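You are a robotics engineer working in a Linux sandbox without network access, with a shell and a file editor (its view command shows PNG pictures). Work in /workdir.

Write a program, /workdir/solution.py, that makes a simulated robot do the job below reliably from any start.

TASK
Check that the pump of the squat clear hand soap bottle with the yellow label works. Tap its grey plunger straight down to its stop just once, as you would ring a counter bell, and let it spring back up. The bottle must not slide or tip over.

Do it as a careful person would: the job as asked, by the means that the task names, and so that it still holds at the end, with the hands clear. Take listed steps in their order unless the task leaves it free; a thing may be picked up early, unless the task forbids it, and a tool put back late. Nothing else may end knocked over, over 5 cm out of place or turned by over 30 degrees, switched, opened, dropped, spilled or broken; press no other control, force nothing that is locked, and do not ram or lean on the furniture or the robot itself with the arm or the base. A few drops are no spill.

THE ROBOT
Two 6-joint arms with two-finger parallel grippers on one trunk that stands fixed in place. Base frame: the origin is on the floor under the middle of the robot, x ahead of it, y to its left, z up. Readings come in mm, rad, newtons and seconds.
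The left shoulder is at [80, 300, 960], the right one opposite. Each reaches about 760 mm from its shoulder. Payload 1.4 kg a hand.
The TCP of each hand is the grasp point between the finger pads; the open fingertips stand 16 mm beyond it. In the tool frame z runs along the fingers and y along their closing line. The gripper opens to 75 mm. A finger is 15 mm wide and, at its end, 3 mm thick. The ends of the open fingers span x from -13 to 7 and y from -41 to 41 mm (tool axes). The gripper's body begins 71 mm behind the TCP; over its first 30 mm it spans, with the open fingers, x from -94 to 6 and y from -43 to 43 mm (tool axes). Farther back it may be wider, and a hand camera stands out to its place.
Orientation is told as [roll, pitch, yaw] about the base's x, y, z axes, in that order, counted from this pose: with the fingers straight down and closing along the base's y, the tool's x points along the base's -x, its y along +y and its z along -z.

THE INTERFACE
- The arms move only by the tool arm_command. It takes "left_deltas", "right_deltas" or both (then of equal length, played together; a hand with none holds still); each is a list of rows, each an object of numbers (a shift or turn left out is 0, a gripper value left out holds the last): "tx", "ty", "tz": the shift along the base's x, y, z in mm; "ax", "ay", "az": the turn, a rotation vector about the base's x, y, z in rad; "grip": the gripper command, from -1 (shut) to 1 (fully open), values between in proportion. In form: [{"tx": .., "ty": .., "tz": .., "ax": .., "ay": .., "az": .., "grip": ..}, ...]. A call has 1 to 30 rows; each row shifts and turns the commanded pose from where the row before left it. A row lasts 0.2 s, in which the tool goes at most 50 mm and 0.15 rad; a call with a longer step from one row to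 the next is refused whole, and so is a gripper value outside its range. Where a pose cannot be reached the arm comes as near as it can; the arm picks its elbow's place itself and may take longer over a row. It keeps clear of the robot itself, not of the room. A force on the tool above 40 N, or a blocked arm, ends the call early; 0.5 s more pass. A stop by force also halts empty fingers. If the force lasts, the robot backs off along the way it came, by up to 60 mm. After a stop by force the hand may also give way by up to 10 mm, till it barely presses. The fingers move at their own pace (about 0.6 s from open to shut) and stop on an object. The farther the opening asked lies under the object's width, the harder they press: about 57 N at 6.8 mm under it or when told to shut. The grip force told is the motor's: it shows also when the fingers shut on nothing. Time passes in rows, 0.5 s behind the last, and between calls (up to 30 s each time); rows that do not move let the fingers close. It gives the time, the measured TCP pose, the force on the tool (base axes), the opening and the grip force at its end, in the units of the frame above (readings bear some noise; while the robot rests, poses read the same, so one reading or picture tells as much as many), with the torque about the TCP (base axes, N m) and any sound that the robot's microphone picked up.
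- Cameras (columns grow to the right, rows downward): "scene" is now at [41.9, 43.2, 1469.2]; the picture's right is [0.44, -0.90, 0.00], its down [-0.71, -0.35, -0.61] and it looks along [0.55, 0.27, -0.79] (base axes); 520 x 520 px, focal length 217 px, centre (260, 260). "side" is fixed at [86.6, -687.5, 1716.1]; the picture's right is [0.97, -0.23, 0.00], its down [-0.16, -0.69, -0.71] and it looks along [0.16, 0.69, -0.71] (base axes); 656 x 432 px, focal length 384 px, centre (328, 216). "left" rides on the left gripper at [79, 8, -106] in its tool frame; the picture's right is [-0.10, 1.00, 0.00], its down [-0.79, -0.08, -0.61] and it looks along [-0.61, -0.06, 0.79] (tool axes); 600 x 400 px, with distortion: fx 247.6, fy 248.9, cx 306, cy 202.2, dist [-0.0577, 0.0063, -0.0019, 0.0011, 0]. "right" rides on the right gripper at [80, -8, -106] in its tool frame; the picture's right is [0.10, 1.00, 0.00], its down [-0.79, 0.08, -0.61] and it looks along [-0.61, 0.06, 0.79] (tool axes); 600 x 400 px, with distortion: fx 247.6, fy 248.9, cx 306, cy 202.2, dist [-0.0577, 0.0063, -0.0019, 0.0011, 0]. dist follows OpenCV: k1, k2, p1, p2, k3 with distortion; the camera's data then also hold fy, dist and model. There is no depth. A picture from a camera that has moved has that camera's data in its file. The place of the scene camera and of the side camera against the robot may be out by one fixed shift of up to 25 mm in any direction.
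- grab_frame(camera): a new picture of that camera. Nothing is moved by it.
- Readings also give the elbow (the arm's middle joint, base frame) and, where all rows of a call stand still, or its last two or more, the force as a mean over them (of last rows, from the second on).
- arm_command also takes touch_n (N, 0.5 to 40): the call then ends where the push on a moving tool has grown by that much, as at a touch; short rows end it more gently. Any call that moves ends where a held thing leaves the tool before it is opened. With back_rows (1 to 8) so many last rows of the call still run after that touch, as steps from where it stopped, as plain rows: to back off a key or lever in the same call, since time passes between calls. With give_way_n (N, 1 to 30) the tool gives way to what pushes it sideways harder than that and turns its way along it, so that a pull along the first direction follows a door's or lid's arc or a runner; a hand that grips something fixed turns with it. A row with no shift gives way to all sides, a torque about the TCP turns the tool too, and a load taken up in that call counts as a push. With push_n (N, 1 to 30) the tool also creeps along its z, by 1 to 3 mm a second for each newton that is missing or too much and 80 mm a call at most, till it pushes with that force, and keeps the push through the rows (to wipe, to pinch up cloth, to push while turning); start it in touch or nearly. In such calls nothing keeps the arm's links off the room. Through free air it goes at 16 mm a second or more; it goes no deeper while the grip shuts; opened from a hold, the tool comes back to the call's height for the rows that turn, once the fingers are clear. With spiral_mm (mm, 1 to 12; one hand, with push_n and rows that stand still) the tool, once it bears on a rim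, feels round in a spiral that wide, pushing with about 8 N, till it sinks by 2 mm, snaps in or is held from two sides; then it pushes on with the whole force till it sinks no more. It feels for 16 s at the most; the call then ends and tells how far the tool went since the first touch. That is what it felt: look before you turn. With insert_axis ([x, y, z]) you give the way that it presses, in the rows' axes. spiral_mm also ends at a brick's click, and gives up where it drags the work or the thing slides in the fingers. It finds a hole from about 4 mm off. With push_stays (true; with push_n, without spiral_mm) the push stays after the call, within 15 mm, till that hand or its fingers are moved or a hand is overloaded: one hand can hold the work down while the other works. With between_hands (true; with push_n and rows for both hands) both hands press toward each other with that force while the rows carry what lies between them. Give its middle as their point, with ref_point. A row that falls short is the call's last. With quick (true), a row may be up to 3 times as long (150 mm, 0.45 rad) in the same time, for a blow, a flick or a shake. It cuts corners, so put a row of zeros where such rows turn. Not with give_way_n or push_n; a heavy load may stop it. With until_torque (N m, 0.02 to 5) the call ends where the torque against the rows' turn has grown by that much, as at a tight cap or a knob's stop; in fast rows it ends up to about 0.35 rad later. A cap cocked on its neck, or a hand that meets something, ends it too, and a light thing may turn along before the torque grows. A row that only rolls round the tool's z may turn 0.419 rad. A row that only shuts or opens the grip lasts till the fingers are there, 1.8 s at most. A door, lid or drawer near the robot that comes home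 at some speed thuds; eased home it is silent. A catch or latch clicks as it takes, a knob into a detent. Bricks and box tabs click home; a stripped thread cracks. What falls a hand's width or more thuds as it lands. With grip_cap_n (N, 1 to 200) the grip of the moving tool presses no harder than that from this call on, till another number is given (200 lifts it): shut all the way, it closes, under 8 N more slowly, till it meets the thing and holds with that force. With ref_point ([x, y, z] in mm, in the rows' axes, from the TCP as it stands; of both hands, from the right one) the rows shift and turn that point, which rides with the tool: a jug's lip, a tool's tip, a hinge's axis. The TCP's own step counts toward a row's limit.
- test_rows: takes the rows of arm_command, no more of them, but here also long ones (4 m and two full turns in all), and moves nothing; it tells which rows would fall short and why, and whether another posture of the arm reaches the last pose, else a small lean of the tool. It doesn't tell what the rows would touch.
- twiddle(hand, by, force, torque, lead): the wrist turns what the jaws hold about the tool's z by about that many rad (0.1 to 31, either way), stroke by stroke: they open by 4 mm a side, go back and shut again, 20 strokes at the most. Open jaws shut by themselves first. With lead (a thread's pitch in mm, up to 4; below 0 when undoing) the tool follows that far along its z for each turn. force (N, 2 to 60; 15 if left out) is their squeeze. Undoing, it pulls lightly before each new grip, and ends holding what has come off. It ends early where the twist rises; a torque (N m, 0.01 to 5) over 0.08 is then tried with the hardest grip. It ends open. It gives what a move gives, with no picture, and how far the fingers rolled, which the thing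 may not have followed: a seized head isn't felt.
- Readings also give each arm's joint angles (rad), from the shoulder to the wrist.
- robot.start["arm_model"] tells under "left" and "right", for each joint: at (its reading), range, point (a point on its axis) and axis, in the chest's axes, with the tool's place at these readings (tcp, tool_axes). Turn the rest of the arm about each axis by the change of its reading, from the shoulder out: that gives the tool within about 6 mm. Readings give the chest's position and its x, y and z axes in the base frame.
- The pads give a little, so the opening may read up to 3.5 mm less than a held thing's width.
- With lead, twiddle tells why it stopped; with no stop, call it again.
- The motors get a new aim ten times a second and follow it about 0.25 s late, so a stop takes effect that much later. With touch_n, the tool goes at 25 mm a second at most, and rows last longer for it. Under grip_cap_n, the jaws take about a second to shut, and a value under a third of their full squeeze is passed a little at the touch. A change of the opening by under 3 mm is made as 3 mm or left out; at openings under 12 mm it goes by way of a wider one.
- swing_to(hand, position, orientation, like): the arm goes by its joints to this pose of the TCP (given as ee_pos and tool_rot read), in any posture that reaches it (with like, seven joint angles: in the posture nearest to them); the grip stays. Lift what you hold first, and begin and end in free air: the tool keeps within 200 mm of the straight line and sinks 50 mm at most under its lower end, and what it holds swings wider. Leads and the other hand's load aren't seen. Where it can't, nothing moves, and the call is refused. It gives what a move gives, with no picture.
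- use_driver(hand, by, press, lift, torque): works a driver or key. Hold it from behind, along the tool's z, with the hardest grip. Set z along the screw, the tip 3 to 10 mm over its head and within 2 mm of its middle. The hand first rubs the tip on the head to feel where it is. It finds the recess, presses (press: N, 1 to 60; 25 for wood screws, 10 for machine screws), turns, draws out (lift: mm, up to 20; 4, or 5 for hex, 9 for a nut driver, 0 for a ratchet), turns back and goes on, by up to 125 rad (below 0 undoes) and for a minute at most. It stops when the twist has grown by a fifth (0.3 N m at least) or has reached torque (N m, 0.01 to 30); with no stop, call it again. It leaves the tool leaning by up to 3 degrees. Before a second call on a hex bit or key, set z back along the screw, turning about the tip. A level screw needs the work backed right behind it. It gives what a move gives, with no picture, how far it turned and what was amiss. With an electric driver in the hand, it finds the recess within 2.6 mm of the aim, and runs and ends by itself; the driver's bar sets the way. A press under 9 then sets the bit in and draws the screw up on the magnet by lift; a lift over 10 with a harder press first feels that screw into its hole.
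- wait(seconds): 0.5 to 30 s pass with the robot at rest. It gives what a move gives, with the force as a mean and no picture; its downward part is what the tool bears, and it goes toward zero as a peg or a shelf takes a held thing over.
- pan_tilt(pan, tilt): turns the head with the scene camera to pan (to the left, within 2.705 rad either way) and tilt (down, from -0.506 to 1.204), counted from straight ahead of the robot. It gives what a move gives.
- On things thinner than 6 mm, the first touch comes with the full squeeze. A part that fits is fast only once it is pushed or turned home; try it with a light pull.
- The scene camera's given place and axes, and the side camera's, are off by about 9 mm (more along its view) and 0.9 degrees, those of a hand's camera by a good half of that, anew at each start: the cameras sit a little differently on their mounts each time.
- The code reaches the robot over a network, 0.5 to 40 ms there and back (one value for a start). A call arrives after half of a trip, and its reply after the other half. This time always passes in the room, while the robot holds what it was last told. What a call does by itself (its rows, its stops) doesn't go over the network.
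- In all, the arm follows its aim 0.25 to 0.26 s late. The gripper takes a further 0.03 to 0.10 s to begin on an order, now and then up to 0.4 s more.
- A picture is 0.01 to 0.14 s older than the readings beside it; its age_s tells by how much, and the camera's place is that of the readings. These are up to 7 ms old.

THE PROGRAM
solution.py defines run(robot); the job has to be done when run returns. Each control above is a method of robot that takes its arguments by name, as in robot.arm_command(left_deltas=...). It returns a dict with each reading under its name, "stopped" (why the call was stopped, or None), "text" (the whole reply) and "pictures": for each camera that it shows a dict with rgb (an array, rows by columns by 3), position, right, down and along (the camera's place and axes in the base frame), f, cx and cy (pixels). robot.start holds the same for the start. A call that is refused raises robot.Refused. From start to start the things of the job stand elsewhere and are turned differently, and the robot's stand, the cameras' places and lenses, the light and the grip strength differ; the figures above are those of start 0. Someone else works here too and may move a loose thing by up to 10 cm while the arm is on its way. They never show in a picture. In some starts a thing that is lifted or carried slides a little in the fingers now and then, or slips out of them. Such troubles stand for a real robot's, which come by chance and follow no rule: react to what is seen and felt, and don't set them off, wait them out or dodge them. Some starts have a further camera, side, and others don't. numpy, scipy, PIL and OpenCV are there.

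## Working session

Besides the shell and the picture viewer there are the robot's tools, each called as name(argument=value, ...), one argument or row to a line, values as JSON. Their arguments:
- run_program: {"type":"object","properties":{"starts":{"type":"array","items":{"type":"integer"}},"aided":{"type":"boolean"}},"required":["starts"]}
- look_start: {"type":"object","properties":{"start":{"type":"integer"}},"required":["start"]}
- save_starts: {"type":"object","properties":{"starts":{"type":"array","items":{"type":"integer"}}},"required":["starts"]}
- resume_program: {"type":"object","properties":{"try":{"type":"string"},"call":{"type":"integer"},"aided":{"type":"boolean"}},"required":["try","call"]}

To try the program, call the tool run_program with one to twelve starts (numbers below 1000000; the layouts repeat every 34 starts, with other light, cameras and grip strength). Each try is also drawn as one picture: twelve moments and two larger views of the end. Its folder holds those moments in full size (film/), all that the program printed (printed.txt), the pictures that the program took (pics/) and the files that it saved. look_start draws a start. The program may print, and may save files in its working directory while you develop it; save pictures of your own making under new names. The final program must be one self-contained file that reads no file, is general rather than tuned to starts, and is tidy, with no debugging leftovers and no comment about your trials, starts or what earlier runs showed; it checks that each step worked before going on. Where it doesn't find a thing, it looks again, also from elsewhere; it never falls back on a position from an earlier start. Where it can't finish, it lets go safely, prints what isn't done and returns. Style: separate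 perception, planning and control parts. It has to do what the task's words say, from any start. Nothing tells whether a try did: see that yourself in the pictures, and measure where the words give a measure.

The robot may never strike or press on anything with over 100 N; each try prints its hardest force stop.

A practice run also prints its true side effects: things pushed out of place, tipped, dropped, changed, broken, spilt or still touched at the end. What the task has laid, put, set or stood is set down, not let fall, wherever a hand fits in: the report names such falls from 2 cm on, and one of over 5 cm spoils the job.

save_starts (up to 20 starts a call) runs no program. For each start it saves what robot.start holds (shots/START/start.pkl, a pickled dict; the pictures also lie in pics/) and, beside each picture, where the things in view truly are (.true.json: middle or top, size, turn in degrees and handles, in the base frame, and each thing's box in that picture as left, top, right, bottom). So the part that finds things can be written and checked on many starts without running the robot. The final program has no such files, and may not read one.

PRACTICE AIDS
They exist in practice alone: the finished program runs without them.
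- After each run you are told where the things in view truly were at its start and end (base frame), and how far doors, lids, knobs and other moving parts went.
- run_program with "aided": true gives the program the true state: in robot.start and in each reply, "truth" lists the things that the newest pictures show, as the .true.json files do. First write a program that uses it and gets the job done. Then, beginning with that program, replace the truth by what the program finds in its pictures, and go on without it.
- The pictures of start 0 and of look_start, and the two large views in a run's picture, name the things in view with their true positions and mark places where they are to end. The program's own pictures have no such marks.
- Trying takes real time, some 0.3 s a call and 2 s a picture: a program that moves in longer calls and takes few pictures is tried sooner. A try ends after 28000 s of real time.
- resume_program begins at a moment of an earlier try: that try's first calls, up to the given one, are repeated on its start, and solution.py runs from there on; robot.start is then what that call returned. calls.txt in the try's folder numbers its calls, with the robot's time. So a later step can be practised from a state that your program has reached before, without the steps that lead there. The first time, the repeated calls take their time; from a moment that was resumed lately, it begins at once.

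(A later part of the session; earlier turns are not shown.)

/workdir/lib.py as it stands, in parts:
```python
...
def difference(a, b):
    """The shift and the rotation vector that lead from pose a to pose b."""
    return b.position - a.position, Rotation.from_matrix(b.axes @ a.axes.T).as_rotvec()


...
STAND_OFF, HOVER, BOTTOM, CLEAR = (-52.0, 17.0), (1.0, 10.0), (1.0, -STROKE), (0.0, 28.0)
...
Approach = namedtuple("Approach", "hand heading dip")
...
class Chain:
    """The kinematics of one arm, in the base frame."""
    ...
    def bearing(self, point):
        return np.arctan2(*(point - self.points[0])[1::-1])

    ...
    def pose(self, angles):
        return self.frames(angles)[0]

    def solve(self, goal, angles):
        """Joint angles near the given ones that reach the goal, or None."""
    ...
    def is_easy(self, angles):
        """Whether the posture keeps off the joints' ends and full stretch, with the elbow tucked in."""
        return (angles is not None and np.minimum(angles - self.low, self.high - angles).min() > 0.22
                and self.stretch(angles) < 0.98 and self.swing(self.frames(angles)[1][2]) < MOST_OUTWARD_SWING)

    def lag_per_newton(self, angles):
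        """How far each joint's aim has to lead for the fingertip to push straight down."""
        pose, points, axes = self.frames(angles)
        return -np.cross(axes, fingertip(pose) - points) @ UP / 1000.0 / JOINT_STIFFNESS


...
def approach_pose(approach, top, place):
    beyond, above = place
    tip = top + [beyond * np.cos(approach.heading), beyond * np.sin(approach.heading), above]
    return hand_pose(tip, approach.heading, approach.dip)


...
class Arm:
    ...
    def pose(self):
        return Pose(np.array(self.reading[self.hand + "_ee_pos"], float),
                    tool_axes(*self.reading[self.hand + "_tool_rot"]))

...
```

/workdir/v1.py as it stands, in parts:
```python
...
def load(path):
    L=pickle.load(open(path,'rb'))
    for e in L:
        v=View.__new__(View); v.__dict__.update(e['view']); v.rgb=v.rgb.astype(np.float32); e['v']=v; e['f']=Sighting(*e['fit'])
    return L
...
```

run_program(
  starts=[21,55,31,65,6,40,14,48,4],
  aided=true,
)

```text
start 21: the program ran to its end; ended at 298 s after 334 calls; force stops 0; side effects: spilled 28 ml or g; something was spilt; picture: runs/052_start21/film.png
truly, at the start (base frame, mm): grey hand soap pump middle [678.0, 60.0, 1074.0], slid to -0.0 (shut 0.0, open 12.0); hand soap bottle middle [679.0, 62.0, 980.0], turned -13.0 degrees; odds drawer middle [507.0, 174.0, 748.0], slid to 0.0 (shut 0.0, open 400.0); utensil drawer middle [507.0, -373.0, 748.0], slid to 0.0 (shut 0.0, open 400.0)
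truly, at the end (base frame, mm): grey hand soap pump middle [678.0, 59.0, 1074.0], slid to -0.0 (shut 0.0, open 12.0); hand soap bottle middle [678.0, 62.0, 980.0], turned -13.0 degrees; utensil drawer middle [507.0, -373.0, 748.0], slid to 0.0 (shut 0.0, open 400.0)
truly, parts that move: grey hand soap pump slides from 0 (shut) to 12 (open) mm: -0 at the start, -0 to 10.4 on the way, -0 at the end; odds drawer slides from 0 (shut) to 400 (open) mm: 0 at the start, 0 to 0 on the way, 0 at the end; utensil drawer slides from 0 (shut) to 400 (open) mm: 0 at the start, 0 to 0 on the way, 0 at the end
touch l r662 dip8 n70 stops0 held [ 7.4  8.   9.1 10.4] gap [ 2.6  8.6 27.9] 
Not done: end

start 55: the program ran to its end; ended at 202 s after 228 calls; force stops 0; side effects: clear soap tipped; spilled 28 ml or g; clear soap was pushed out of place; something was spilt; picture: runs/052_start55/film.png
truly, at the start (base frame, mm): grey hand soap pump middle [678.0, 60.0, 1074.0], slid to -0.0 (shut 0.0, open 12.0); hand soap bottle middle [679.0, 62.0, 980.0], turned -13.0 degrees; odds drawer middle [507.0, 174.0, 748.0], slid to 0.0 (shut 0.0, open 400.0); utensil drawer middle [507.0, -373.0, 748.0], slid to 0.0 (shut 0.0, open 400.0)
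truly, at the end (base frame, mm): grey hand soap pump middle [656.0, 238.0, 925.0], slid to -0.0 (shut 0.0, open 12.0); hand soap bottle middle [637.0, 146.0, 930.0], turned -12.0 degrees; utensil drawer middle [507.0, -373.0, 748.0], slid to 0.0 (shut 0.0, open 400.0)
truly, parts that move: grey hand soap pump slides from 0 (shut) to 12 (open) mm: -0 at the start, -0 to 11.1 on the way, -0 at the end; odds drawer slides from 0 (shut) to 400 (open) mm: 0 at the start, 0 to 0 on the way, 0 at the end; utensil drawer slides from 0 (shut) to 400 (open) mm: 0 at the start, 0 to 0 on the way, 0 at the end
touch l r660 dip3 n48 stops0 held [ 6.9  8.5  9.5 11.1] gap [ 5.6  9.6 15.2]  [3 kick 21mm t7 gap11] [4 kick 4mm t0 gap15] [20 kick 22mm t7 gap10] FELL at 47 gap9
Not done: end

start 31: the program ran to its end; ended at 29 s after 35 calls; force stops 0; side effects: clear soap tipped; clear soap was pushed out of place; picture: runs/052_start31/film.png
truly, at the start (base frame, mm): grey hand soap pump middle [671.0, -38.0, 1074.0], slid to -0.0 (shut 0.0, open 12.0); hand soap bottle middle [673.0, -39.0, 980.0], turned -111.0 degrees; utensil drawer middle [557.0, -373.0, 748.0], slid to 0.0 (shut 0.0, open 400.0); odds drawer middle [557.0, 174.0, 748.0], slid to 0.0 (shut 0.0, open 400.0)
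truly, at the end (base frame, mm): grey hand soap pump middle [853.0, -123.0, 925.0], slid to -0.0 (shut 0.0, open 12.0); hand soap bottle middle [768.0, -83.0, 930.0], turned -115.0 degrees; odds drawer middle [557.0, 174.0, 748.0], slid to 0.0 (shut 0.0, open 400.0)
truly, parts that move: grey hand soap pump slides from 0 (shut) to 12 (open) mm: -0 at the start, -0 to 8.7 on the way, -0 at the end; utensil drawer slides from 0 (shut) to 400 (open) mm: 0 at the start, 0 to 0 on the way, 0 at the end; odds drawer slides from 0 (shut) to 400 (open) mm: 0 at the start, 0 to 0 on the way, 0 at the end
bare r r662 dip3 n1 stops0 held [8.7 8.7 8.7 8.7] gap [9.1 9.1 9.1]  FELL at 0 gap9
Not done: end

start 65: the program ran to its end; ended at 44 s after 71 calls; force stops 0; side effects: clear soap tipped; clear soap was pushed out of place; picture: runs/052_start65/film.png
truly, at the start (base frame, mm): grey hand soap pump middle [671.0, -38.0, 1074.0], slid to -0.0 (shut 0.0, open 12.0); hand soap bottle middle [673.0, -39.0, 980.0], turned -111.0 degrees; utensil drawer middle [557.0, -373.0, 748.0], slid to 0.0 (shut 0.0, open 400.0); odds drawer middle [557.0, 174.0, 748.0], slid to 0.0 (shut 0.0, open 400.0)
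truly, at the end (base frame, mm): grey hand soap pump middle [542.0, -54.0, 925.0], slid to -0.0 (shut 0.0, open 12.0); hand soap bottle middle [453.0, -22.0, 930.0], turned -109.0 degrees; odds drawer middle [557.0, 174.0, 748.0], slid to 0.0 (shut 0.0, open 400.0)
truly, parts that move: grey hand soap pump slides from 0 (shut) to 12 (open) mm: -0 at the start, -0 to 0.3 on the way, -0 at the end; utensil drawer slides from 0 (shut) to 400 (open) mm: 0 at the start, 0 to 0 on the way, 0 at the end; odds drawer slides from 0 (shut) to 400 (open) mm: 0 at the start, 0 to 0 on the way, 0 at the end
touch r r663 dip3 n1 stops0 held [-0. -0. -0. -0.] gap [8.8 8.8 8.8]  FELL at 0 gap9
Not done: end

start 6: the program ran to its end; ended at 91 s after 109 calls; force stops 0; side effects: clear soap tipped; spilled 28 ml or g; clear soap was pushed out of place; something was spilt; picture: runs/052_start6/film.png
truly, at the start (base frame, mm): grey hand soap pump middle [643.0, 19.0, 1074.0], slid to -0.0 (shut 0.0, open 12.0); hand soap bottle middle [645.0, 20.0, 980.0], turned -76.0 degrees; odds drawer middle [507.0, 174.0, 748.0], slid to 0.0 (shut 0.0, open 400.0); utensil drawer middle [507.0, -373.0, 748.0], slid to 0.0 (shut 0.0, open 400.0)
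truly, at the end (base frame, mm): grey hand soap pump middle [507.0, 8.0, 925.0], slid to -0.0 (shut 0.0, open 12.0); hand soap bottle middle [417.0, -16.0, 930.0], turned -75.0 degrees; utensil drawer middle [507.0, -373.0, 748.0], slid to 0.0 (shut 0.0, open 400.0)
truly, parts that move: grey hand soap pump slides from 0 (shut) to 12 (open) mm: -0 at the start, -0 to 12 on the way, -0 at the end; odds drawer slides from 0 (shut) to 400 (open) mm: 0 at the start, 0 to 0 on the way, 0 at the end; utensil drawer slides from 0 (shut) to 400 (open) mm: 0 at the start, 0 to 0 on the way, 0 at the end
bare l r652 dip3 n19 stops0 held [ 0.   9.8 10.9 12. ] gap [ 6.   8.  19.8]  [7 kick 4mm t2 gap8] FELL at 18 gap7
Not done: end

start 40: the program ran to its end; ended at 281 s after 311 calls; force stops 0; side effects: spilled 28 ml or g; something was spilt; picture: runs/052_start40/film.png
truly, at the start (base frame, mm): grey hand soap pump middle [643.0, 19.0, 1074.0], slid to -0.0 (shut 0.0, open 12.0); hand soap bottle middle [645.0, 20.0, 980.0], turned -76.0 degrees; odds drawer middle [507.0, 174.0, 748.0], slid to 0.0 (shut 0.0, open 400.0); utensil drawer middle [507.0, -373.0, 748.0], slid to 0.0 (shut 0.0, open 400.0)
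truly, at the end (base frame, mm): grey hand soap pump middle [642.0, 20.0, 1074.0], slid to -0.0 (shut 0.0, open 12.0); hand soap bottle middle [644.0, 21.0, 980.0], turned -76.0 degrees; utensil drawer middle [507.0, -373.0, 748.0], slid to 0.0 (shut 0.0, open 400.0)
truly, parts that move: grey hand soap pump slides from 0 (shut) to 12 (open) mm: -0 at the start, -0 to 11 on the way, -0 at the end; odds drawer slides from 0 (shut) to 400 (open) mm: 0 at the start, 0 to 0 on the way, 0 at the end; utensil drawer slides from 0 (shut) to 400 (open) mm: 0 at the start, 0 to 0 on the way, 0 at the end
touch l r651 dip8 n70 stops0 held [ 8.3  8.6  9.5 11. ] gap [ 4.3  7.8 21.7] 
Not done: end

start 14: the program ran to its end; ended at 273 s after 300 calls; force stops 1, the hardest at 40 N; side effects: spilled 28 ml or g; something was spilt; picture: runs/052_start14/film.png
truly, at the start (base frame, mm): grey hand soap pump middle [615.0, -7.0, 1074.0], slid to -0.0 (shut 0.0, open 12.0); hand soap bottle middle [615.0, -9.0, 980.0], turned 173.0 degrees; odds drawer middle [507.0, 174.0, 748.0], slid to 0.0 (shut 0.0, open 400.0); utensil drawer middle [507.0, -373.0, 748.0], slid to 0.0 (shut 0.0, open 400.0)
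truly, at the end (base frame, mm): grey hand soap pump middle [585.0, -21.0, 1074.0], slid to -0.0 (shut 0.0, open 12.0); hand soap bottle middle [585.0, -23.0, 980.0], turned -180.0 degrees; utensil drawer middle [507.0, -373.0, 748.0], slid to 0.0 (shut 0.0, open 400.0)
truly, parts that move: grey hand soap pump slides from 0 (shut) to 12 (open) mm: -0 at the start, -0 to 12 on the way, -0 at the end; odds drawer slides from 0 (shut) to 400 (open) mm: 0 at the start, 0 to 0 on the way, 0 at the end; utensil drawer slides from 0 (shut) to 400 (open) mm: 0 at the start, 0 to 0 on the way, 0 at the end
touch l r633 dip3 n70 stops1 held [10.4 11.1 12.  12. ] gap [ 5.6  9.  15.3]  [0 kick 15mm t6 gap9] [38 force] [38 kick 16mm t1 gap14]
Not done: end

start 48: the program ran to its end; ended at 277 s after 295 calls; force stops 0; side effects: spilled 28 ml or g; something was spilt; picture: runs/052_start48/film.png
truly, at the start (base frame, mm): grey hand soap pump middle [615.0, -7.0, 1074.0], slid to -0.0 (shut 0.0, open 12.0); hand soap bottle middle [615.0, -9.0, 980.0], turned 173.0 degrees; odds drawer middle [507.0, 174.0, 748.0], slid to 0.0 (shut 0.0, open 400.0); utensil drawer middle [507.0, -373.0, 748.0], slid to 0.0 (shut 0.0, open 400.0)
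truly, at the end (base frame, mm): grey hand soap pump middle [615.0, -6.0, 1074.0], slid to -0.0 (shut 0.0, open 12.0); hand soap bottle middle [615.0, -9.0, 980.0], turned 172.0 degrees; odds drawer middle [507.0, 174.0, 748.0], slid to 0.0 (shut 0.0, open 400.0)
truly, parts that move: grey hand soap pump slides from 0 (shut) to 12 (open) mm: -0 at the start, -0 to 12 on the way, -0 at the end; odds drawer slides from 0 (shut) to 400 (open) mm: 0 at the start, 0 to 0 on the way, 0 at the end; utensil drawer slides from 0 (shut) to 400 (open) mm: 0 at the start, 0 to 0 on the way, 0 at the end
touch r r629 dip8 n70 stops0 held [ 9.8 10.  10.9 12. ] gap [ 5.6  8.8 13.3] 
Not done: end

start 4: the program ran to its end; ended at 236 s after 294 calls; force stops 0; side effects: spilled 28 ml or g; something was spilt; picture: runs/052_start4/film.png
truly, at the start (base frame, mm): grey hand soap pump middle [513.0, 28.0, 1074.0], slid to -0.0 (shut 0.0, open 12.0); hand soap bottle middle [511.0, 27.0, 980.0], turned 109.0 degrees; utensil drawer middle [607.0, -373.0, 748.0], slid to 0.0 (shut 0.0, open 400.0); odds drawer middle [607.0, 174.0, 748.0], slid to 0.0 (shut 0.0, open 400.0)
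truly, at the end (base frame, mm): grey hand soap pump middle [515.0, 27.0, 1074.0], slid to -0.0 (shut 0.0, open 12.0); hand soap bottle middle [513.0, 26.0, 980.0], turned 111.0 degrees; utensil drawer middle [607.0, -373.0, 748.0], slid to 0.0 (shut 0.0, open 400.0)
truly, parts that move: grey hand soap pump slides from 0 (shut) to 12 (open) mm: -0 at the start, -0 to 12 on the way, -0 at the end; utensil drawer slides from 0 (shut) to 400 (open) mm: 0 at the start, 0 to 0 on the way, 0 at the end; odds drawer slides from 0 (shut) to 400 (open) mm: 0 at the start, 0 to 0 on the way, 0 at the end
bare l r526 dip8 n70 stops0 held [11.5 12.  12.  12. ] gap [ 4.3 10.1 14.4] 
Not done: end
```

```bash
cd /workdir && cat > g4.py <<'EOF'
from lib import *
import pickle
S=pickle.load(open('shots/0/start.pkl','rb')); c=Chain(S,'left')
for z in (1084,1096):
  for r in (450,520,600,630,650,665,690,710):
    top=np.array([c.points[0][0]+r*np.cos(-.4),c.points[0][1]+r*np.sin(-.4),z]); s='%d r%d'%(z,r)
    for dip in (3,8,12,16,20):
        best=None
        for bend in range(0,61,4):
            a=Approach('left',c.bearing(top)+np.radians(bend),np.radians(dip))
            qs=[c.solve(approach_pose(a,top,p),c.home) for p in(STAND_OFF,CLEAR,BOTTOM)]
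            if all(c.is_easy(q) for q in qs):
                lag=c.lag_per_newton(qs[2]); per=np.linalg.norm(difference(c.pose(qs[2]),c.pose(qs[2]+lag))[0]); best='b%2d per%4.1f lag%2.0f'%(bend,per,1000*np.abs(lag).max())
        s+=' | %-17s'%best
    print(s,flush=True)
EOF
python3 g4.py
```

```text
1084 r450 | b44 per 6.0 lag15 | b48 per 5.8 lag13 | b52 per 5.6 lag11 | b56 per 5.6 lag12 | b56 per 5.6 lag12
1084 r520 | b48 per 6.7 lag15 | b52 per 6.5 lag13 | b56 per 6.4 lag11 | b56 per 6.4 lag11 | b56 per 6.4 lag11
1084 r600 | b52 per 7.7 lag14 | b56 per 7.4 lag12 | b48 per 8.2 lag15 | b44 per 8.6 lag15 | b40 per 8.9 lag16
1084 r630 | b52 per 8.2 lag14 | b48 per 8.7 lag15 | b40 per 9.6 lag17 | b36 per10.0 lag18 | b28 per10.6 lag19
1084 r650 | b48 per 9.1 lag16 | b40 per10.1 lag18 | b36 per10.5 lag19 | b28 per11.2 lag20 | b16 per11.9 lag21
1084 r665 | b40 per10.4 lag18 | b36 per10.8 lag19 | b28 per11.7 lag21 | b20 per12.2 lag22 | None             
1084 r690 | b32 per12.0 lag21 | b24 per12.8 lag22 | b12 per13.6 lag23 | None              | None             
1084 r710 | b24 per13.4 lag23 | b 8 per14.4 lag24 | None              | None              | None             
1096 r450 | b44 per 6.0 lag15 | b48 per 5.8 lag13 | b52 per 5.6 lag11 | b56 per 5.6 lag12 | b52 per 5.7 lag11
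1096 r520 | b48 per 6.7 lag15 | b52 per 6.5 lag13 | b56 per 6.4 lag11 | b56 per 6.4 lag11 | b52 per 6.6 lag11
1096 r600 | b52 per 7.7 lag14 | b52 per 7.8 lag14 | b48 per 8.2 lag15 | b40 per 9.0 lag17 | b36 per 9.3 lag17
1096 r630 | b52 per 8.2 lag14 | b44 per 9.2 lag17 | b40 per 9.6 lag17 | b32 per10.4 lag19 | b24 per10.9 lag20
1096 r650 | b44 per 9.6 lag17 | b40 per10.0 lag18 | b32 per10.9 lag20 | b24 per11.6 lag21 | b 8 per12.3 lag22
1096 r665 | b40 per10.4 lag18 | b32 per11.4 lag20 | b24 per12.1 lag22 | b12 per12.8 lag23 | None             
1096 r690 | b28 per12.5 lag22 | b20 per13.2 lag23 | b 4 per13.9 lag24 | None              | None             
1096 r710 | b20 per13.8 lag23 | None              | None              | None              | None             
```

```bash
cd /workdir && cat build.sh && cat p_head.py p_plan.py
```

```text
cat p_head.py p_see.py p_see2.py p_plan.py p_ctrl.py > lib.py; cat lib.py "$@" > solution.py; python3 -m py_compile solution.py
"""Tap the plunger of the hand soap bottle once, straight down to its stop."""
from collections import namedtuple

import cv2
import numpy as np
from scipy import ndimage
from scipy.optimize import least_squares
from scipy.spatial.transform import Rotation

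UP = np.array([0.0, 0.0, 1.0])
FINGERTIP = np.array([5.4, 0.0, 16.0])

Pose = namedtuple("Pose", "position axes")


class Unfinished(Exception):
    """A step did not work, so the job cannot go on."""


def unit(vector):
    return vector / (np.linalg.norm(vector, axis=-1, keepdims=True) + 1e-12)


def turn(rotation_vector):
    return Rotation.from_rotvec(rotation_vector).as_matrix()


def difference(a, b):
    """The shift and the rotation vector that lead from pose a to pose b."""
    return b.position - a.position, Rotation.from_matrix(b.axes @ a.axes.T).as_rotvec()


def tool_axes(roll, pitch, yaw):
    return Rotation.from_euler("xyz", [roll, pitch, yaw]).as_matrix() @ np.diag([-1.0, 1.0, -1.0])


def fingertip(pose):
    return pose.position + pose.axes @ FINGERTIP


# ---------------------------------------------------------------- planning

JOINT_STIFFNESS = np.array([80.0, 80.0, 80.0, 10.0, 10.0, 10.0])   # N m / rad
TAP_DIPS, LOOK_DIP = np.radians([8.0, 3.0]), np.radians(35.0)
TAP_FORCE, FURTHER_FORCE = 15.0, 4.0
MOST_JOINT_LAG, MOST_LEAD = 0.225, 86.0
MOST_OUTWARD_SWING = 45.0
LOOK_BACK, LOOK_HEIGHT, LOOK_REACH = 85.0, 55.0, 520.0
# Places of the fingertip: how far beyond the plunger's middle and how far above it.
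STAND_OFF, HOVER, BOTTOM, CLEAR = (-52.0, 17.0), (1.0, 10.0), (1.0, -STROKE), (0.0, 28.0)
HOVER_TOLERANCE = np.array([2.2, 2.2, 4.0])

Approach = namedtuple("Approach", "hand heading dip")
Tap = namedtuple("Tap", "blow further least_depth")


class Chain:
    """The kinematics of one arm, in the base frame."""

    def __init__(self, start, hand):
        model = start["arm_model"][hand]
        chest, origin = np.array(start["chest axes"]).T, np.array(start["chest position"])
        self.joints = joints = [i for i, axis in enumerate(model["axis"]) if np.any(axis)]
        self.home = np.array(model["at"])[joints]
        self.low, self.high = np.array(model["range"])[joints].T
        self.points = np.array(model["point"])[joints] @ chest.T + origin
        self.axes = unit(np.array(model["axis"])[joints] @ chest.T)
        tool = Rotation.from_matrix(np.array(model["tool_axes"]).T).as_matrix()
        self.tool = Pose(chest @ model["tcp"] + origin, chest @ tool)
        self.span = np.linalg.norm(np.diff(self.points[1:4], axis=0), axis=1).sum()
        self.outward = np.sign(self.points[0][1])

    def distance(self, point):
        return np.linalg.norm((point - self.points[0])[:2])

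    def bearing(self, point):
        return np.arctan2(*(point - self.points[0])[1::-1])

    def swing(self, points):
        """How far points lie outward of the shoulder, where a wall may be."""
        return self.outward * (points[..., 1] - self.points[0][1])

    def frames(self, angles):
        """The tool's pose, and a point on each joint's axis and that axis."""
        rotation, shift, points, axes = np.eye(3), np.zeros(3), [], []
        for point, axis, change in zip(self.points, self.axes, angles - self.home):
            points.append(rotation @ point + shift)
            axes.append(rotation @ axis)
            step = turn(axis * change)
            shift = shift + rotation @ (point - step @ point)
            rotation = rotation @ step
        pose = Pose(rotation @ self.tool.position + shift, rotation @ self.tool.axes)
        return pose, np.array(points), np.array(axes)

    def pose(self, angles):
        return self.frames(angles)[0]

    def solve(self, goal, angles):
        """Joint angles near the given ones that reach the goal, or None."""
        lever = 300.0
        for _ in range(80):
            pose, points, axes = self.frames(angles)
            shift, rotation = difference(pose, goal)
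            error = np.r_[shift, lever * rotation]
            if np.linalg.norm(error) < 0.05:
                return angles
            jacobian = np.c_[np.cross(axes, pose.position - points), lever * axes].T
            step = np.linalg.solve(jacobian.T @ jacobian + 25.0 * np.eye(6), jacobian.T @ error)
            angles = np.clip(angles + step * min(1.0, 0.3 / np.abs(step).max()), self.low, self.high)
        return None

    def stretch(self, angles):
        points = self.frames(angles)[1]
        return np.linalg.norm(points[3] - points[1]) / self.span

    def is_easy(self, angles):
        """Whether the posture keeps off the joints' ends and full stretch, with the elbow tucked in."""
        return (angles is not None and np.minimum(angles - self.low, self.high - angles).min() > 0.22
                and self.stretch(angles) < 0.98 and self.swing(self.frames(angles)[1][2]) < MOST_OUTWARD_SWING)

    def lag_per_newton(self, angles):
        """How far each joint's aim has to lead for the fingertip to push straight down."""
        pose, points, axes = self.frames(angles)
        return -np.cross(axes, fingertip(pose) - points) @ UP / 1000.0 / JOINT_STIFFNESS


def hand_pose(tip, heading, dip):
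    """The pose with the fingertip at the given place and the fingers dipping below the level."""
    axes = tool_axes(0.0, dip - np.pi / 2, heading)
    return Pose(tip - axes @ FINGERTIP, axes)


def hand_pose_like(pose, tip):
    return Pose(tip - pose.axes @ FINGERTIP, pose.axes)


def at_height(pose, height):
    """The pose shifted straight up or down, so that the fingertip is at that height."""
    return Pose(pose.position + (height - fingertip(pose)[2]) * UP, pose.axes)


def raised_pose(chain):
    """Over the hand's starting place, with all of the hand higher than the bottle."""
    tip = np.r_[chain.tool.position[:2], PLUNGER_HEIGHT + LOOK_HEIGHT]
    return hand_pose(tip, chain.bearing(tip), LOOK_DIP)


def search_places():
    """Places on the counter in front of the robot whose surroundings together cover the arms' reach."""
    return grid([520.0, 400.0, 640.0], [130.0, -130.0], [PLUNGER_HEIGHT])


def look_pose(chain, approach, top):
    """Short of the bottle and higher than it, with the pump in the hand camera's view.

    Near the shoulder, the hand is turned towards the approach, which keeps the elbow in.
    """
    bearing, distance = chain.bearing(top), chain.distance(top)
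    heading = bearing + (approach.heading - bearing) * np.interp(distance, [420.0, 580.0], [0.5, 0.0])
    back = max(LOOK_BACK, distance - LOOK_REACH)
    return hand_pose(top + [-back * np.cos(heading), -back * np.sin(heading), LOOK_HEIGHT], heading, LOOK_DIP)


def approach_pose(approach, top, place):
    beyond, above = place
    tip = top + [beyond * np.cos(approach.heading), beyond * np.sin(approach.heading), above]
    return hand_pose(tip, approach.heading, approach.dip)


def can_follow(chain, approach, top, other_hand):
    """Whether the arm gets to its look and on through the stroke in easy postures, clear of the other hand."""
    look = look_pose(chain, approach, top)
    angles, looking = (chain.solve(pose, chain.home) for pose in (raised_pose(chain), look))
    if angles is None or looking is None:
        return False
    transit = joint_path(chain, angles, looking)
    stand_off, *stroke = (approach_pose(approach, top, place) for place in (STAND_OFF, CLEAR, BOTTOM))
    for step, pose in enumerate(transit + straight_path(look, stand_off) + stroke, 1):
        angles = chain.solve(pose, angles)
        if not chain.is_easy(angles):
            return False
        wrist = chain.frames(angles)[1][3:]
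        if np.linalg.norm((wrist - other_hand)[:, :2], axis=1).min() < 190.0:
            return False
        if step >= len(transit) and chain.swing(wrist).max() > MOST_OUTWARD_SWING:
            return False
    return True


def choose_approach(chains, hands, top, present_hand=None):
    """The hand and its heading and dip for the tap, or None if the plunger is out of reach.

    The hand stays nearly level, with the wrist bent sideways: that shortens the lever on the wrist's soft
    pitch joint. The nearer arm, with its forearm on the side of the robot's middle, comes first.
    """
    options = []
    for hand, chain in chains.items():
        for dip in TAP_DIPS:
            angles = chain.home
            for bend in np.radians(np.arange(-60, 61, 4)):
                approach = Approach(hand, chain.bearing(top) + chain.outward * bend, dip)
                bottom = chain.solve(approach_pose(approach, top, BOTTOM), angles)
                if chain.is_easy(bottom):
                    angles = bottom
                    softness = max(np.abs(chain.lag_per_newton(bottom)).max() * TAP_FORCE / MOST_JOINT_LAG, 0.8)
                    cost = (softness + 0.3 * (bend < 0) + 0.1 * (dip < TAP_DIPS[0])
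                            + chain.distance(top) / 1000.0 - 0.12 * (hand == present_hand))
                    options.append((cost, approach))
    for _, approach in sorted(options):
        other_hand = next(place for hand, place in hands.items() if hand != approach.hand)
        if can_follow(chains[approach.hand], approach, top, other_hand):
            return approach
    return None


def fit_to_reach(chain, approach, top, angles):
    """The approach with the wrist unbent as far as it takes to reach the plunger."""
    for heading in np.linspace(approach.heading, chain.bearing(top), 16):
        eased = approach._replace(heading=heading)
        highest = chain.solve(approach_pose(eased, top, CLEAR), angles)
        if highest is not None and chain.stretch(highest) < 0.988:
            return eased
    raise Unfinished("the plunger is out of the arm's reach")


def step_count(shift, rotation):
    return max(1, int(np.ceil(max(np.linalg.norm(shift) / 35.0, np.linalg.norm(rotation) / 0.11))))


def straight_path(start, goal, pace=1.0):
    shift, rotation = difference(start, goal)
    count = step_count(shift / pace, rotation / pace)
    return [Pose(start.position + shift * part, turn(rotation * part) @ start.axes)
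            for part in np.arange(1, count + 1) / count]


def joint_path(chain, start, goal):
    """Poses on the way between two postures, each joint turning evenly."""
    corners = [chain.pose(angles) for angles in np.linspace(start, goal, 9)]
    longest = np.max([np.linalg.norm(difference(a, b), axis=1) for a, b in zip(corners, corners[1:])], axis=0)
    return [chain.pose(angles) for angles in np.linspace(start, goal, step_count(*(8 * longest)) + 1)[1:]]


def plan_tap(chain, hover, angles, top):
    """The aims for the tap, from a hover over the plunger's top.

    The soft joints push only as their aims lead them, so the aims run ahead by the lag that the force needs.
    A long lead that lasts would count as a blocked arm, so each push eases off after its peak. A plunger that
    is then still down by the eased force's share of its stroke was at its stop under the whole force.
    """
    start = chain.solve(hover, angles)
    bottom = chain.solve(at_height(hover, top[2] - STROKE), angles)
    if start is None or bottom is None:
        raise Unfinished("the stroke is out of the arm's reach")
    lag = chain.lag_per_newton(bottom)
    lead = np.linalg.norm(difference(chain.pose(bottom), chain.pose(bottom + lag))[0])
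    eased_force = min(0.8 * TAP_FORCE, MOST_JOINT_LAG / np.abs(lag).max(), MOST_LEAD / lead)
    push = [bottom + force * lag for force in (TAP_FORCE, TAP_FORCE, eased_force)]
    return Tap(blow=[chain.pose(aim) for aim in [0.6 * start + 0.4 * push[0]] + push],
               further=[chain.pose(aim + FURTHER_FORCE * lag) for aim in push],
               least_depth=STROKE * eased_force / TAP_FORCE)
```

```bash
cd /workdir && cat p_ctrl.py && cat hook.py x0.py x1.py
```

```text
# ----------------------------------------------------------------- control

SURE_SPOT, LEAST_SPOT = 1.2, 0.6
HEAD_TURNS = ((0.0, 0.8), (0.45, 0.9), (-0.45, 0.9))


class Arm:
    """Moves one arm and keeps track of its commanded pose, which the rows count from."""

    def __init__(self, robot, hand):
        self.robot, self.hand = robot, hand
        self.chain = Chain(robot.start, hand)
        self.reading = robot.start
        self.aim = self.pose
        self.open_views = [View(robot.start["pictures"][hand])] if hand in robot.start["pictures"] else []
        self.tip_in_camera = None

    @property
    def pose(self):
        return Pose(np.array(self.reading[self.hand + "_ee_pos"], float),
                    tool_axes(*self.reading[self.hand + "_tool_rot"]))

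    @property
    def angles(self):
        return np.array(self.reading[self.hand + "_joint angles"])[self.chain.joints]

    def rows(self, path):
        return [dict(zip(("tx", "ty", "tz", "ax", "ay", "az"), np.r_[difference(a, b)].tolist()))
                for a, b in zip([self.aim] + path, path)]

    def check_reach(self, path):
        if "every row is in reach" not in self.robot.test_rows(**{self.hand + "_deltas": self.rows(path)})["text"]:
            raise Unfinished(f"the {self.hand} arm cannot reach its way")

    def send(self, rows, end, **options):
        """Runs the rows and tells whether they all ran as given."""
        self.reading = self.robot.arm_command(**{self.hand + "_deltas": rows}, **options)
        worked = not self.reading["stopped"] and "out of reach" not in self.reading["text"]
        self.aim = end if worked else self.pose
        return worked

    def strike(self, path):
        return self.send(self.rows(path), path[-1], quick=True)

    def follow(self, path):
        for first in range(0, len(path), 30):
            part = path[first:first + 30]
            self.check_reach(part)
            if not self.send(self.rows(part), part[-1]):
                raise Unfinished(f"the {self.hand} arm was stopped on its way")

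    def move_straight(self, goal):
        self.follow(straight_path(self.aim, goal))

    def move_by_joints(self, goal):
        start = self.chain.solve(self.aim, self.angles)
        end = None if start is None else self.chain.solve(goal, start)
        if end is None:
            raise Unfinished(f"the {self.hand} arm has no posture for its goal")
        self.follow(joint_path(self.chain, start, end))

    def place_tip(self, goal):
        """Nudges the aim until the fingertip, held back by the joints' friction, reads as at the goal."""
        for _ in range(6):
            miss = fingertip(goal) - fingertip(self.pose)
            if np.all(np.abs(miss) < HOVER_TOLERANCE / 2):
                return
            self.move_straight(hand_pose_like(goal, fingertip(self.aim) + miss))

    def view(self):
        """A new picture of the hand camera, placed so that it agrees with the fingertip's reading."""
        view = View(self.robot.grab_frame(camera=self.hand)["pictures"][self.hand])
        if self.tip_in_camera is not None:
            view.position = fingertip(self.pose) - view.axes @ self.tip_in_camera
        return view

    def ready_fingers(self):
        """Finds the open fingers in the hand camera and then shuts them. Tells whether they are ready."""
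        if self.tip_in_camera is None:
            self.open_views.append(self.view())
            self.tip_in_camera = find_fingertip(self.open_views, self.pose)
            if self.tip_in_camera is not None:
                self.send([{"grip": -1.0}], self.aim)
                if self.reading[self.hand + "_opening"] > 3.0:
                    raise Unfinished("the fingers did not shut")
        return self.tip_in_camera is not None


class PumpCheck:
    """Finds the pump, lines a fingertip up over its plunger and taps it."""

    def __init__(self, robot):
        self.robot = robot
        self.arms = {hand: Arm(robot, hand) for hand in ("left", "right")}
        self.arm = None
        self.approach = None
        self.top = None
        self.is_near = False

    def perform(self):
        for guess in self.guesses():
            self.top = guess
            for _ in range(4):
                if not self.look():
                    break
                if self.line_up() and self.tap():
                    return self.check_bottle()
                self.back_off()
        raise Unfinished("the pump was not found within reach, so it was not tapped")

    def guesses(self):
        """Places where the plunger may be. When they run out, the head looks again and then the hands search."""
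        far_cameras = [name for name in ("scene", "side") if name in self.robot.start["pictures"]]
        yield from best_spots([View(self.robot.start["pictures"][name]) for name in far_cameras], SURE_SPOT)[:1]
        for least_score in (SURE_SPOT, LEAST_SPOT):
            self.withdraw()
            views = []
            for pan, tilt in HEAD_TURNS:
                self.robot.pan_tilt(pan=pan, tilt=tilt)
                views.append(View(self.robot.grab_frame(camera="scene")["pictures"]["scene"]))
            views += [View(self.robot.grab_frame(camera=name)["pictures"][name]) for name in far_cameras[1:]]
            yield from best_spots(views, least_score)[:2]
        yield from search_places()

    def plan(self):
        """Chooses the approach to the plunger's present place, and brings out the hand for it."""
        self.approach = choose_approach({hand: arm.chain for hand, arm in self.arms.items()},
                                        {hand: arm.chain.tool.position for hand, arm in self.arms.items()},
                                        self.top, self.arm and self.arm.hand)
        if self.approach is not None and self.arms[self.approach.hand] is not self.arm:
            self.withdraw()
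            self.arm = self.arms[self.approach.hand]
            self.arm.move_straight(raised_pose(self.arm.chain))
        return self.approach is not None

    def look(self):
        """Finds the pump with a hand camera, and follows it until it is seen from the start of its approach."""
        is_seen = False
        for _ in range(5):
            if not self.plan():
                return False
            goal = look_pose(self.arm.chain, self.approach, self.top)
            shift, rotation = difference(self.arm.aim, goal)
            if is_seen and np.linalg.norm(shift) < 45.0 and np.linalg.norm(rotation) < 0.2:
                return True
            self.arm.move_by_joints(goal)
            pump = self.arm.ready_fingers() and find_pump(self.arm.view(), self.top, 160.0, 45.0)
            if not pump:
                return False
            self.top, is_seen = weigh_height(pump.top), True
        return False

    def line_up(self):
        """Brings the fingertip over the plunger by what the hand camera shows. False if the pump is lost."""
        arm, first_seen, self.is_near = self.arm, self.top, True
        arm.move_straight(approach_pose(self.approach, self.top, STAND_OFF))
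        for _ in range(8):
            pump = find_pump(arm.view(), self.top, 30.0, 25.0)
            if pump is None or np.linalg.norm(pump.top - first_seen) > 40.0:
                return False
            self.top = pump.top
            self.approach = fit_to_reach(arm.chain, self.approach, self.top, arm.angles)
            goal = approach_pose(self.approach, self.top, HOVER)
            if np.all(np.abs(fingertip(goal) - fingertip(arm.pose)) < HOVER_TOLERANCE):
                return True
            arm.place_tip(goal)
        return False

    def tap(self):
        """One stroke down and straight up again. False if the plunger was not there."""
        arm, hover = self.arm, self.arm.pose
        tap = plan_tap(arm.chain, hover, arm.angles, self.top)
        arm.check_reach(tap.blow)
        is_whole = arm.strike(tap.blow)
        if is_whole and self.top[2] - fingertip(arm.pose)[2] < tap.least_depth:
            is_whole = arm.strike(tap.further)
        depth, view = self.top[2] - fingertip(arm.pose)[2], arm.view()
        arm.strike(straight_path(arm.aim, at_height(hover, self.top[2] + CLEAR[1]), pace=3.0))
        if not is_whole:
            raise Unfinished("the stroke was stopped before its end was seen, and there may be just one")
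        pump = find_pump(view, self.top, 20.0, 15.0, LIKELY_DOWN)
        if pump is None and depth > STROKE + 25.0:
            return False
        if pump is not None:
            depth = pump.sunk + SUNK_DOUBT
        if depth < tap.least_depth:
            raise Unfinished("the plunger was not seen to reach its stop, and it may be tapped just once")
        print("The plunger went down to its stop.")
        return True

    def check_bottle(self):
        """Checks that the plunger is up again and the bottle in its place, from farther back if need be."""
        self.arm.move_straight(approach_pose(self.approach, self.top, STAND_OFF))
        pump = find_pump(self.arm.view(), self.top, 40.0, 25.0, LIKELY_UP)
        self.back_off()
        if pump is None or pump.sunk > 2 * SUNK_DOUBT:
            pump = find_pump(self.arm.view(), self.top, 60.0, 30.0, LIKELY_UP)
        if pump is None:
            raise Unfinished("after the tap, the bottle is not seen standing in its place")
        if pump.sunk > 2 * SUNK_DOUBT:
            raise Unfinished("the plunger did not spring back up")
        if np.linalg.norm((pump.top - self.top)[:2]) > 20.0:
            raise Unfinished("the bottle seems to have slid")
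        print("It sprang back up, and the bottle stands where it stood.")

    def back_off(self):
        """Lifts the fingertip off the pump and goes back to where the hand looked from."""
        if self.is_near:
            arm = self.arm
            clear = at_height(arm.aim, self.top[2] + CLEAR[1])
            if clear.position[2] > arm.aim.position[2] + 3.0:
                arm.send(arm.rows(straight_path(arm.aim, clear)), clear)
            arm.move_straight(look_pose(arm.chain, self.approach, self.top))
            self.is_near = False

    def withdraw(self):
        if self.arm is not None:
            self.back_off()
            self.arm.move_by_joints(raised_pose(self.arm.chain))
            self.arm = None


def run(robot):
    check = PumpCheck(robot)
    for step in (check.perform, check.withdraw):
        try:
            step()
        except (Unfinished, robot.Refused) as problem:
            print("Not done:", problem)


import pickle
np.set_printoptions(suppress=True,precision=1,linewidth=200)
_run,_find,_strike,_init,_send=run,find_pump,Arm.strike,PumpCheck.__init__,Arm.send
LOG=[];JOB=[];OUT=[]
def init(self,robot): _init(self,robot); JOB.append(self)
PumpCheck.__init__=init
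def find_pump(view,expected,radius,hd,strokes=(0.0,)):
    global LEAST_PUMP_MERIT
    q=LEAST_PUMP_MERIT; LEAST_PUMP_MERIT=-9; f=_find(view,expected,radius,hd,strokes); LEAST_PUMP_MERIT=q
    a=JOB[0].arm; t=view.position+view.axes@a.tip_in_camera; z=a.pose.axes[:,2]; fw=unit(z*[1,1,0]); B=np.array([fw,np.cross(UP,fw),UP])
    d=dict(vars(view)); d['rgb']=view.rgb.astype(np.uint8)
    LOG.append(dict(view=d,expected=expected,radius=radius,hd=hd,strokes=strokes,fit=tuple(f),tip=t,B=B,hand=a.hand))
    OUT.append('r%d q%.2f%s%s'%(radius,f.quality,' s%.1f'%f.sunk if len(strokes)>1 else '',np.round(B@(t-f.top)).astype(int) if radius<50 else np.round(f.top).astype(int)))
    return f if pump_merit(f,expected,strokes[0])>=q else None
def strike(self,path):
    p=fingertip(self.pose); t=self.reading['clock']; ok=_strike(self,path); r=self.reading
    if fingertip(self.pose)[2]<JOB[0].top[2]: OUT.append('HIT %s hd%.0f n%d d%.1f xy%s Fz%.0f'%(self.hand[0],np.degrees(JOB[0].approach.heading),len(path),JOB[0].top[2]-fingertip(self.pose)[2],(fingertip(self.pose)-p)[:2],r[self.hand+'_ft_force'][2]))
    else: OUT.append('up %.2fs'%(r['clock']-t))
    return ok
Arm.strike=strike
def send(self,rows,end,**o):
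    ok=_send(self,rows,end,**o); x=[l for l in self.reading['text'].split('\n') if 'leant' in l or 'stopped' in l or 'reach' in l or 'sound' in l or 'heard' in l]
    if x: OUT.append(str(x))
    return ok
Arm.send=send
def run(robot):
    try: _run(robot)
    finally: print(' | '.join(OUT)); pickle.dump(LOG,open('log.pkl','wb'))


import os,pickle
np.set_printoptions(suppress=True,precision=1,linewidth=200)
def thing(r,n):
    x=[t for t in r['truth'] if n in t['name']]
    return x[0] if x else None
def variant():
    for k in range(999):
        try: os.mkdir('/tmp/var/%d'%k); return k
        except FileExistsError: pass
def goal_of(self,off):
    g=approach_pose(self.approach,self.top,(off[0],HOVER[1])); h=self.approach.heading
    return Pose(g.position+off[1]*np.array([-np.sin(h),np.cos(h),0]),g.axes)
def series(self,offs,blow,name,resight=1):
    a=self.arm; c=a.chain; out=[]; h=self.approach.heading; B=np.array([[np.cos(h),np.sin(h),0],[-np.sin(h),np.cos(h),0],[0,0,1]])
    b0=thing(a.reading,'bottle')
    print(name,a.hand,'r%.0f bend%.0f dip%.0f hd%.0f'%(c.distance(self.top),np.degrees(c.outward*(h-c.bearing(self.top))),np.degrees(self.approach.dip),np.degrees(h)))
    for i,off in enumerate(offs):
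        a.place_tip(goal_of(self,off))
        if i and i%resight==0:
            f=find_pump(a.view(),self.top,30,25)
            if f is None: out.append('lost'); break
            self.top=f.top; a.place_tip(goal_of(self,off))
        hover=a.pose; o=B@(fingertip(hover)-self.top)
        ok=a.strike(blow(c,hover,a.angles,self.top)); b=thing(a.reading,'bottle'); p=thing(a.reading,'pump')
        d=B@(fingertip(a.pose)-fingertip(hover))
        out.append('(%.0f,%.0f)%s%s t%s d(%.0f,%.0f)'%(o[0],o[1],p and p['now'],'' if ok else 'X',b and b['tilt'],d[0],d[1]))
        a.strike(straight_path(a.aim,at_height(hover,self.top[2]+22),pace=3.0)); b=thing(a.reading,'bottle')
        if b is None or b['tilt']>5 or np.linalg.norm(np.subtract(b['centre'],b0['centre']))>15: out.append('FELL'); break
    print(' | '.join(out))
    raise Unfinished('end')
def joint_blow(forces,first=0.4):
    def blow(c,hover,angles,top):
        start=c.solve(hover,angles); bottom=c.solve(at_height(hover,top[2]-12),angles); lag=c.lag_per_newton(bottom)
        qs=[bottom+lag*F for F in forces]
        if first: qs=[start+first*(qs[0]-start)]+qs
        return [c.pose(q) for q in qs]
    return blow
def stats(self,n,blow,name,spread=2.0):
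    a=self.arm; c=a.chain; h=self.approach.heading; B=np.array([[np.cos(h),np.sin(h),0],[-np.sin(h),np.cos(h),0],[0,0,1]])
    b0=thing(a.reading,'bottle'); rng=np.random.default_rng(); R=[]; note=''
    head='%s %s r%.0f bend%.0f dip%.0f hd%.0f'%(name,a.hand[0],c.distance(self.top),np.degrees(c.outward*(h-c.bearing(self.top))),np.degrees(self.approach.dip),np.degrees(h))
    for i in range(n):
        if i and i%12==0:
            a.place_tip(goal_of(self,(1,0))); f=find_pump(a.view(),self.top,30,25)
            if f is None: note+=' lost'; break
            self.top=f.top
        a.place_tip(goal_of(self,rng.uniform(-spread,spread,2)+[1,0]))
        hover=a.pose; o=B@(fingertip(hover)-self.top); t0=a.reading['clock']
        ok=a.strike(blow(c,hover,a.angles,self.top)); b=thing(a.reading,'bottle'); p=thing(a.reading,'pump')
        d=B@(fingertip(a.pose)-fingertip(hover)); why=a.reading['stopped']; dt=a.reading['clock']-t0
        R.append((p['now'] if p else -1,ok,b['tilt'] if b else -1,d[0],d[1]))
        if why and 'blocked' not in why: note+=' [%d %s dt%.1f o%s d%s]'%(i,why[:60],dt,o,d)
        a.strike(straight_path(a.aim,at_height(hover,self.top[2]+22),pace=3.0)); b=thing(a.reading,'bottle')
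        if b is None or b['tilt']>5 or np.linalg.norm(np.subtract(b['centre'],b0['centre']))>15: note+=' FELL at %d o%s d%s'%(i,o,d); break
    R=np.array(R,float); g=R[R[:,1]>0] if R[:,1].any() else R
    print(head,'n%d stopped%d'%(len(R),(R[:,1]==0).sum()),'held',np.percentile(g[:,0],[0,50,100]),'tilt',np.bincount(np.clip(g[:,2],0,9).astype(int)),'d',g[:,3:].mean(0),g[:,3:].std(0),note)
    raise Unfinished('end')
def kicks(self,n,blow,name):
    a=self.arm; c=a.chain; rng=np.random.default_rng(); a.view()
    head='%s %s r%.0f dip%.0f'%(name,a.hand[0],c.distance(self.top),np.degrees(self.approach.dip))
    a.place_tip(goal_of(self,(1,0))); last=thing(a.reading,'bottle'); p0=np.array(thing(a.reading,'pump')['handles'][0]); top0=self.top.copy()
    note=''; held=[]; stops=0; gaps=[]; sag=fingertip(a.aim)-fingertip(a.pose)
    for i in range(n):
        hover=a.pose; gap=fingertip(hover)[2]-self.top[2]; gaps.append(gap)
        ok=a.strike(blow(c,hover,a.angles,self.top)); b=thing(a.reading,'bottle'); p=thing(a.reading,'pump'); why=a.reading['stopped']
        if ok and p: held.append(p['now'])
        else: stops+=1
        if why and 'blocked' not in why: note+=' [%d force]'%i
        t=b['tilt'] if b else 99
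        a.strike(straight_path(a.aim,at_height(hover,self.top[2]+28),pace=3.0)); b=thing(a.reading,'bottle')
        if b is None or b['tilt']>20: note+=' FELL at %d gap%.0f'%(i,gap); break
        d=np.linalg.norm(np.subtract(b['centre'],last['centre'])[:2]); last=b
        if d>2.5 or t>3: note+=' [%d kick %.0fmm t%d gap%.0f]'%(i,d,t,gap); a.reading=self.robot.wait(seconds=1.5)
        self.top=top0+(np.array(thing(a.reading,'pump')['handles'][0])-p0)*[1,1,0]
        g=goal_of(self,rng.uniform(-1.5,1.5,2)+[1,0])
        for k in range(4):
            miss=fingertip(g)-fingertip(a.pose)
            if np.all(np.abs(miss)<[2.5,2.5,4.5]): break
            e=hand_pose_like(g,fingertip(a.aim)+miss); a.send(a.rows([e]),e)
    print(head,'n%d stops%d'%(i+1,stops),'held',np.percentile(held or [0],[0,10,50,100]),'gap',np.percentile(gaps,[0,50,100]),note)
    raise Unfinished('end')
def lead_blow(leads,touch=None):
    def blow(c,hover,angles,top):
        bottom=c.solve(at_height(hover,top[2]-12),angles); lag=c.lag_per_newton(bottom)
        per=np.linalg.norm(difference(c.pose(bottom),c.pose(bottom+lag))[0])
        return ([at_height(hover,top[2]-touch)] if touch is not None else [])+[c.pose(bottom+lag*L/per) for L in leads]
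    return blow
def tap(self):
    if variant()%3==0: kicks(self,70,lead_blow([76]),'bare')
    else: kicks(self,70,lead_blow([100,76],touch=6),'touch')
PumpCheck.tap=tap
```

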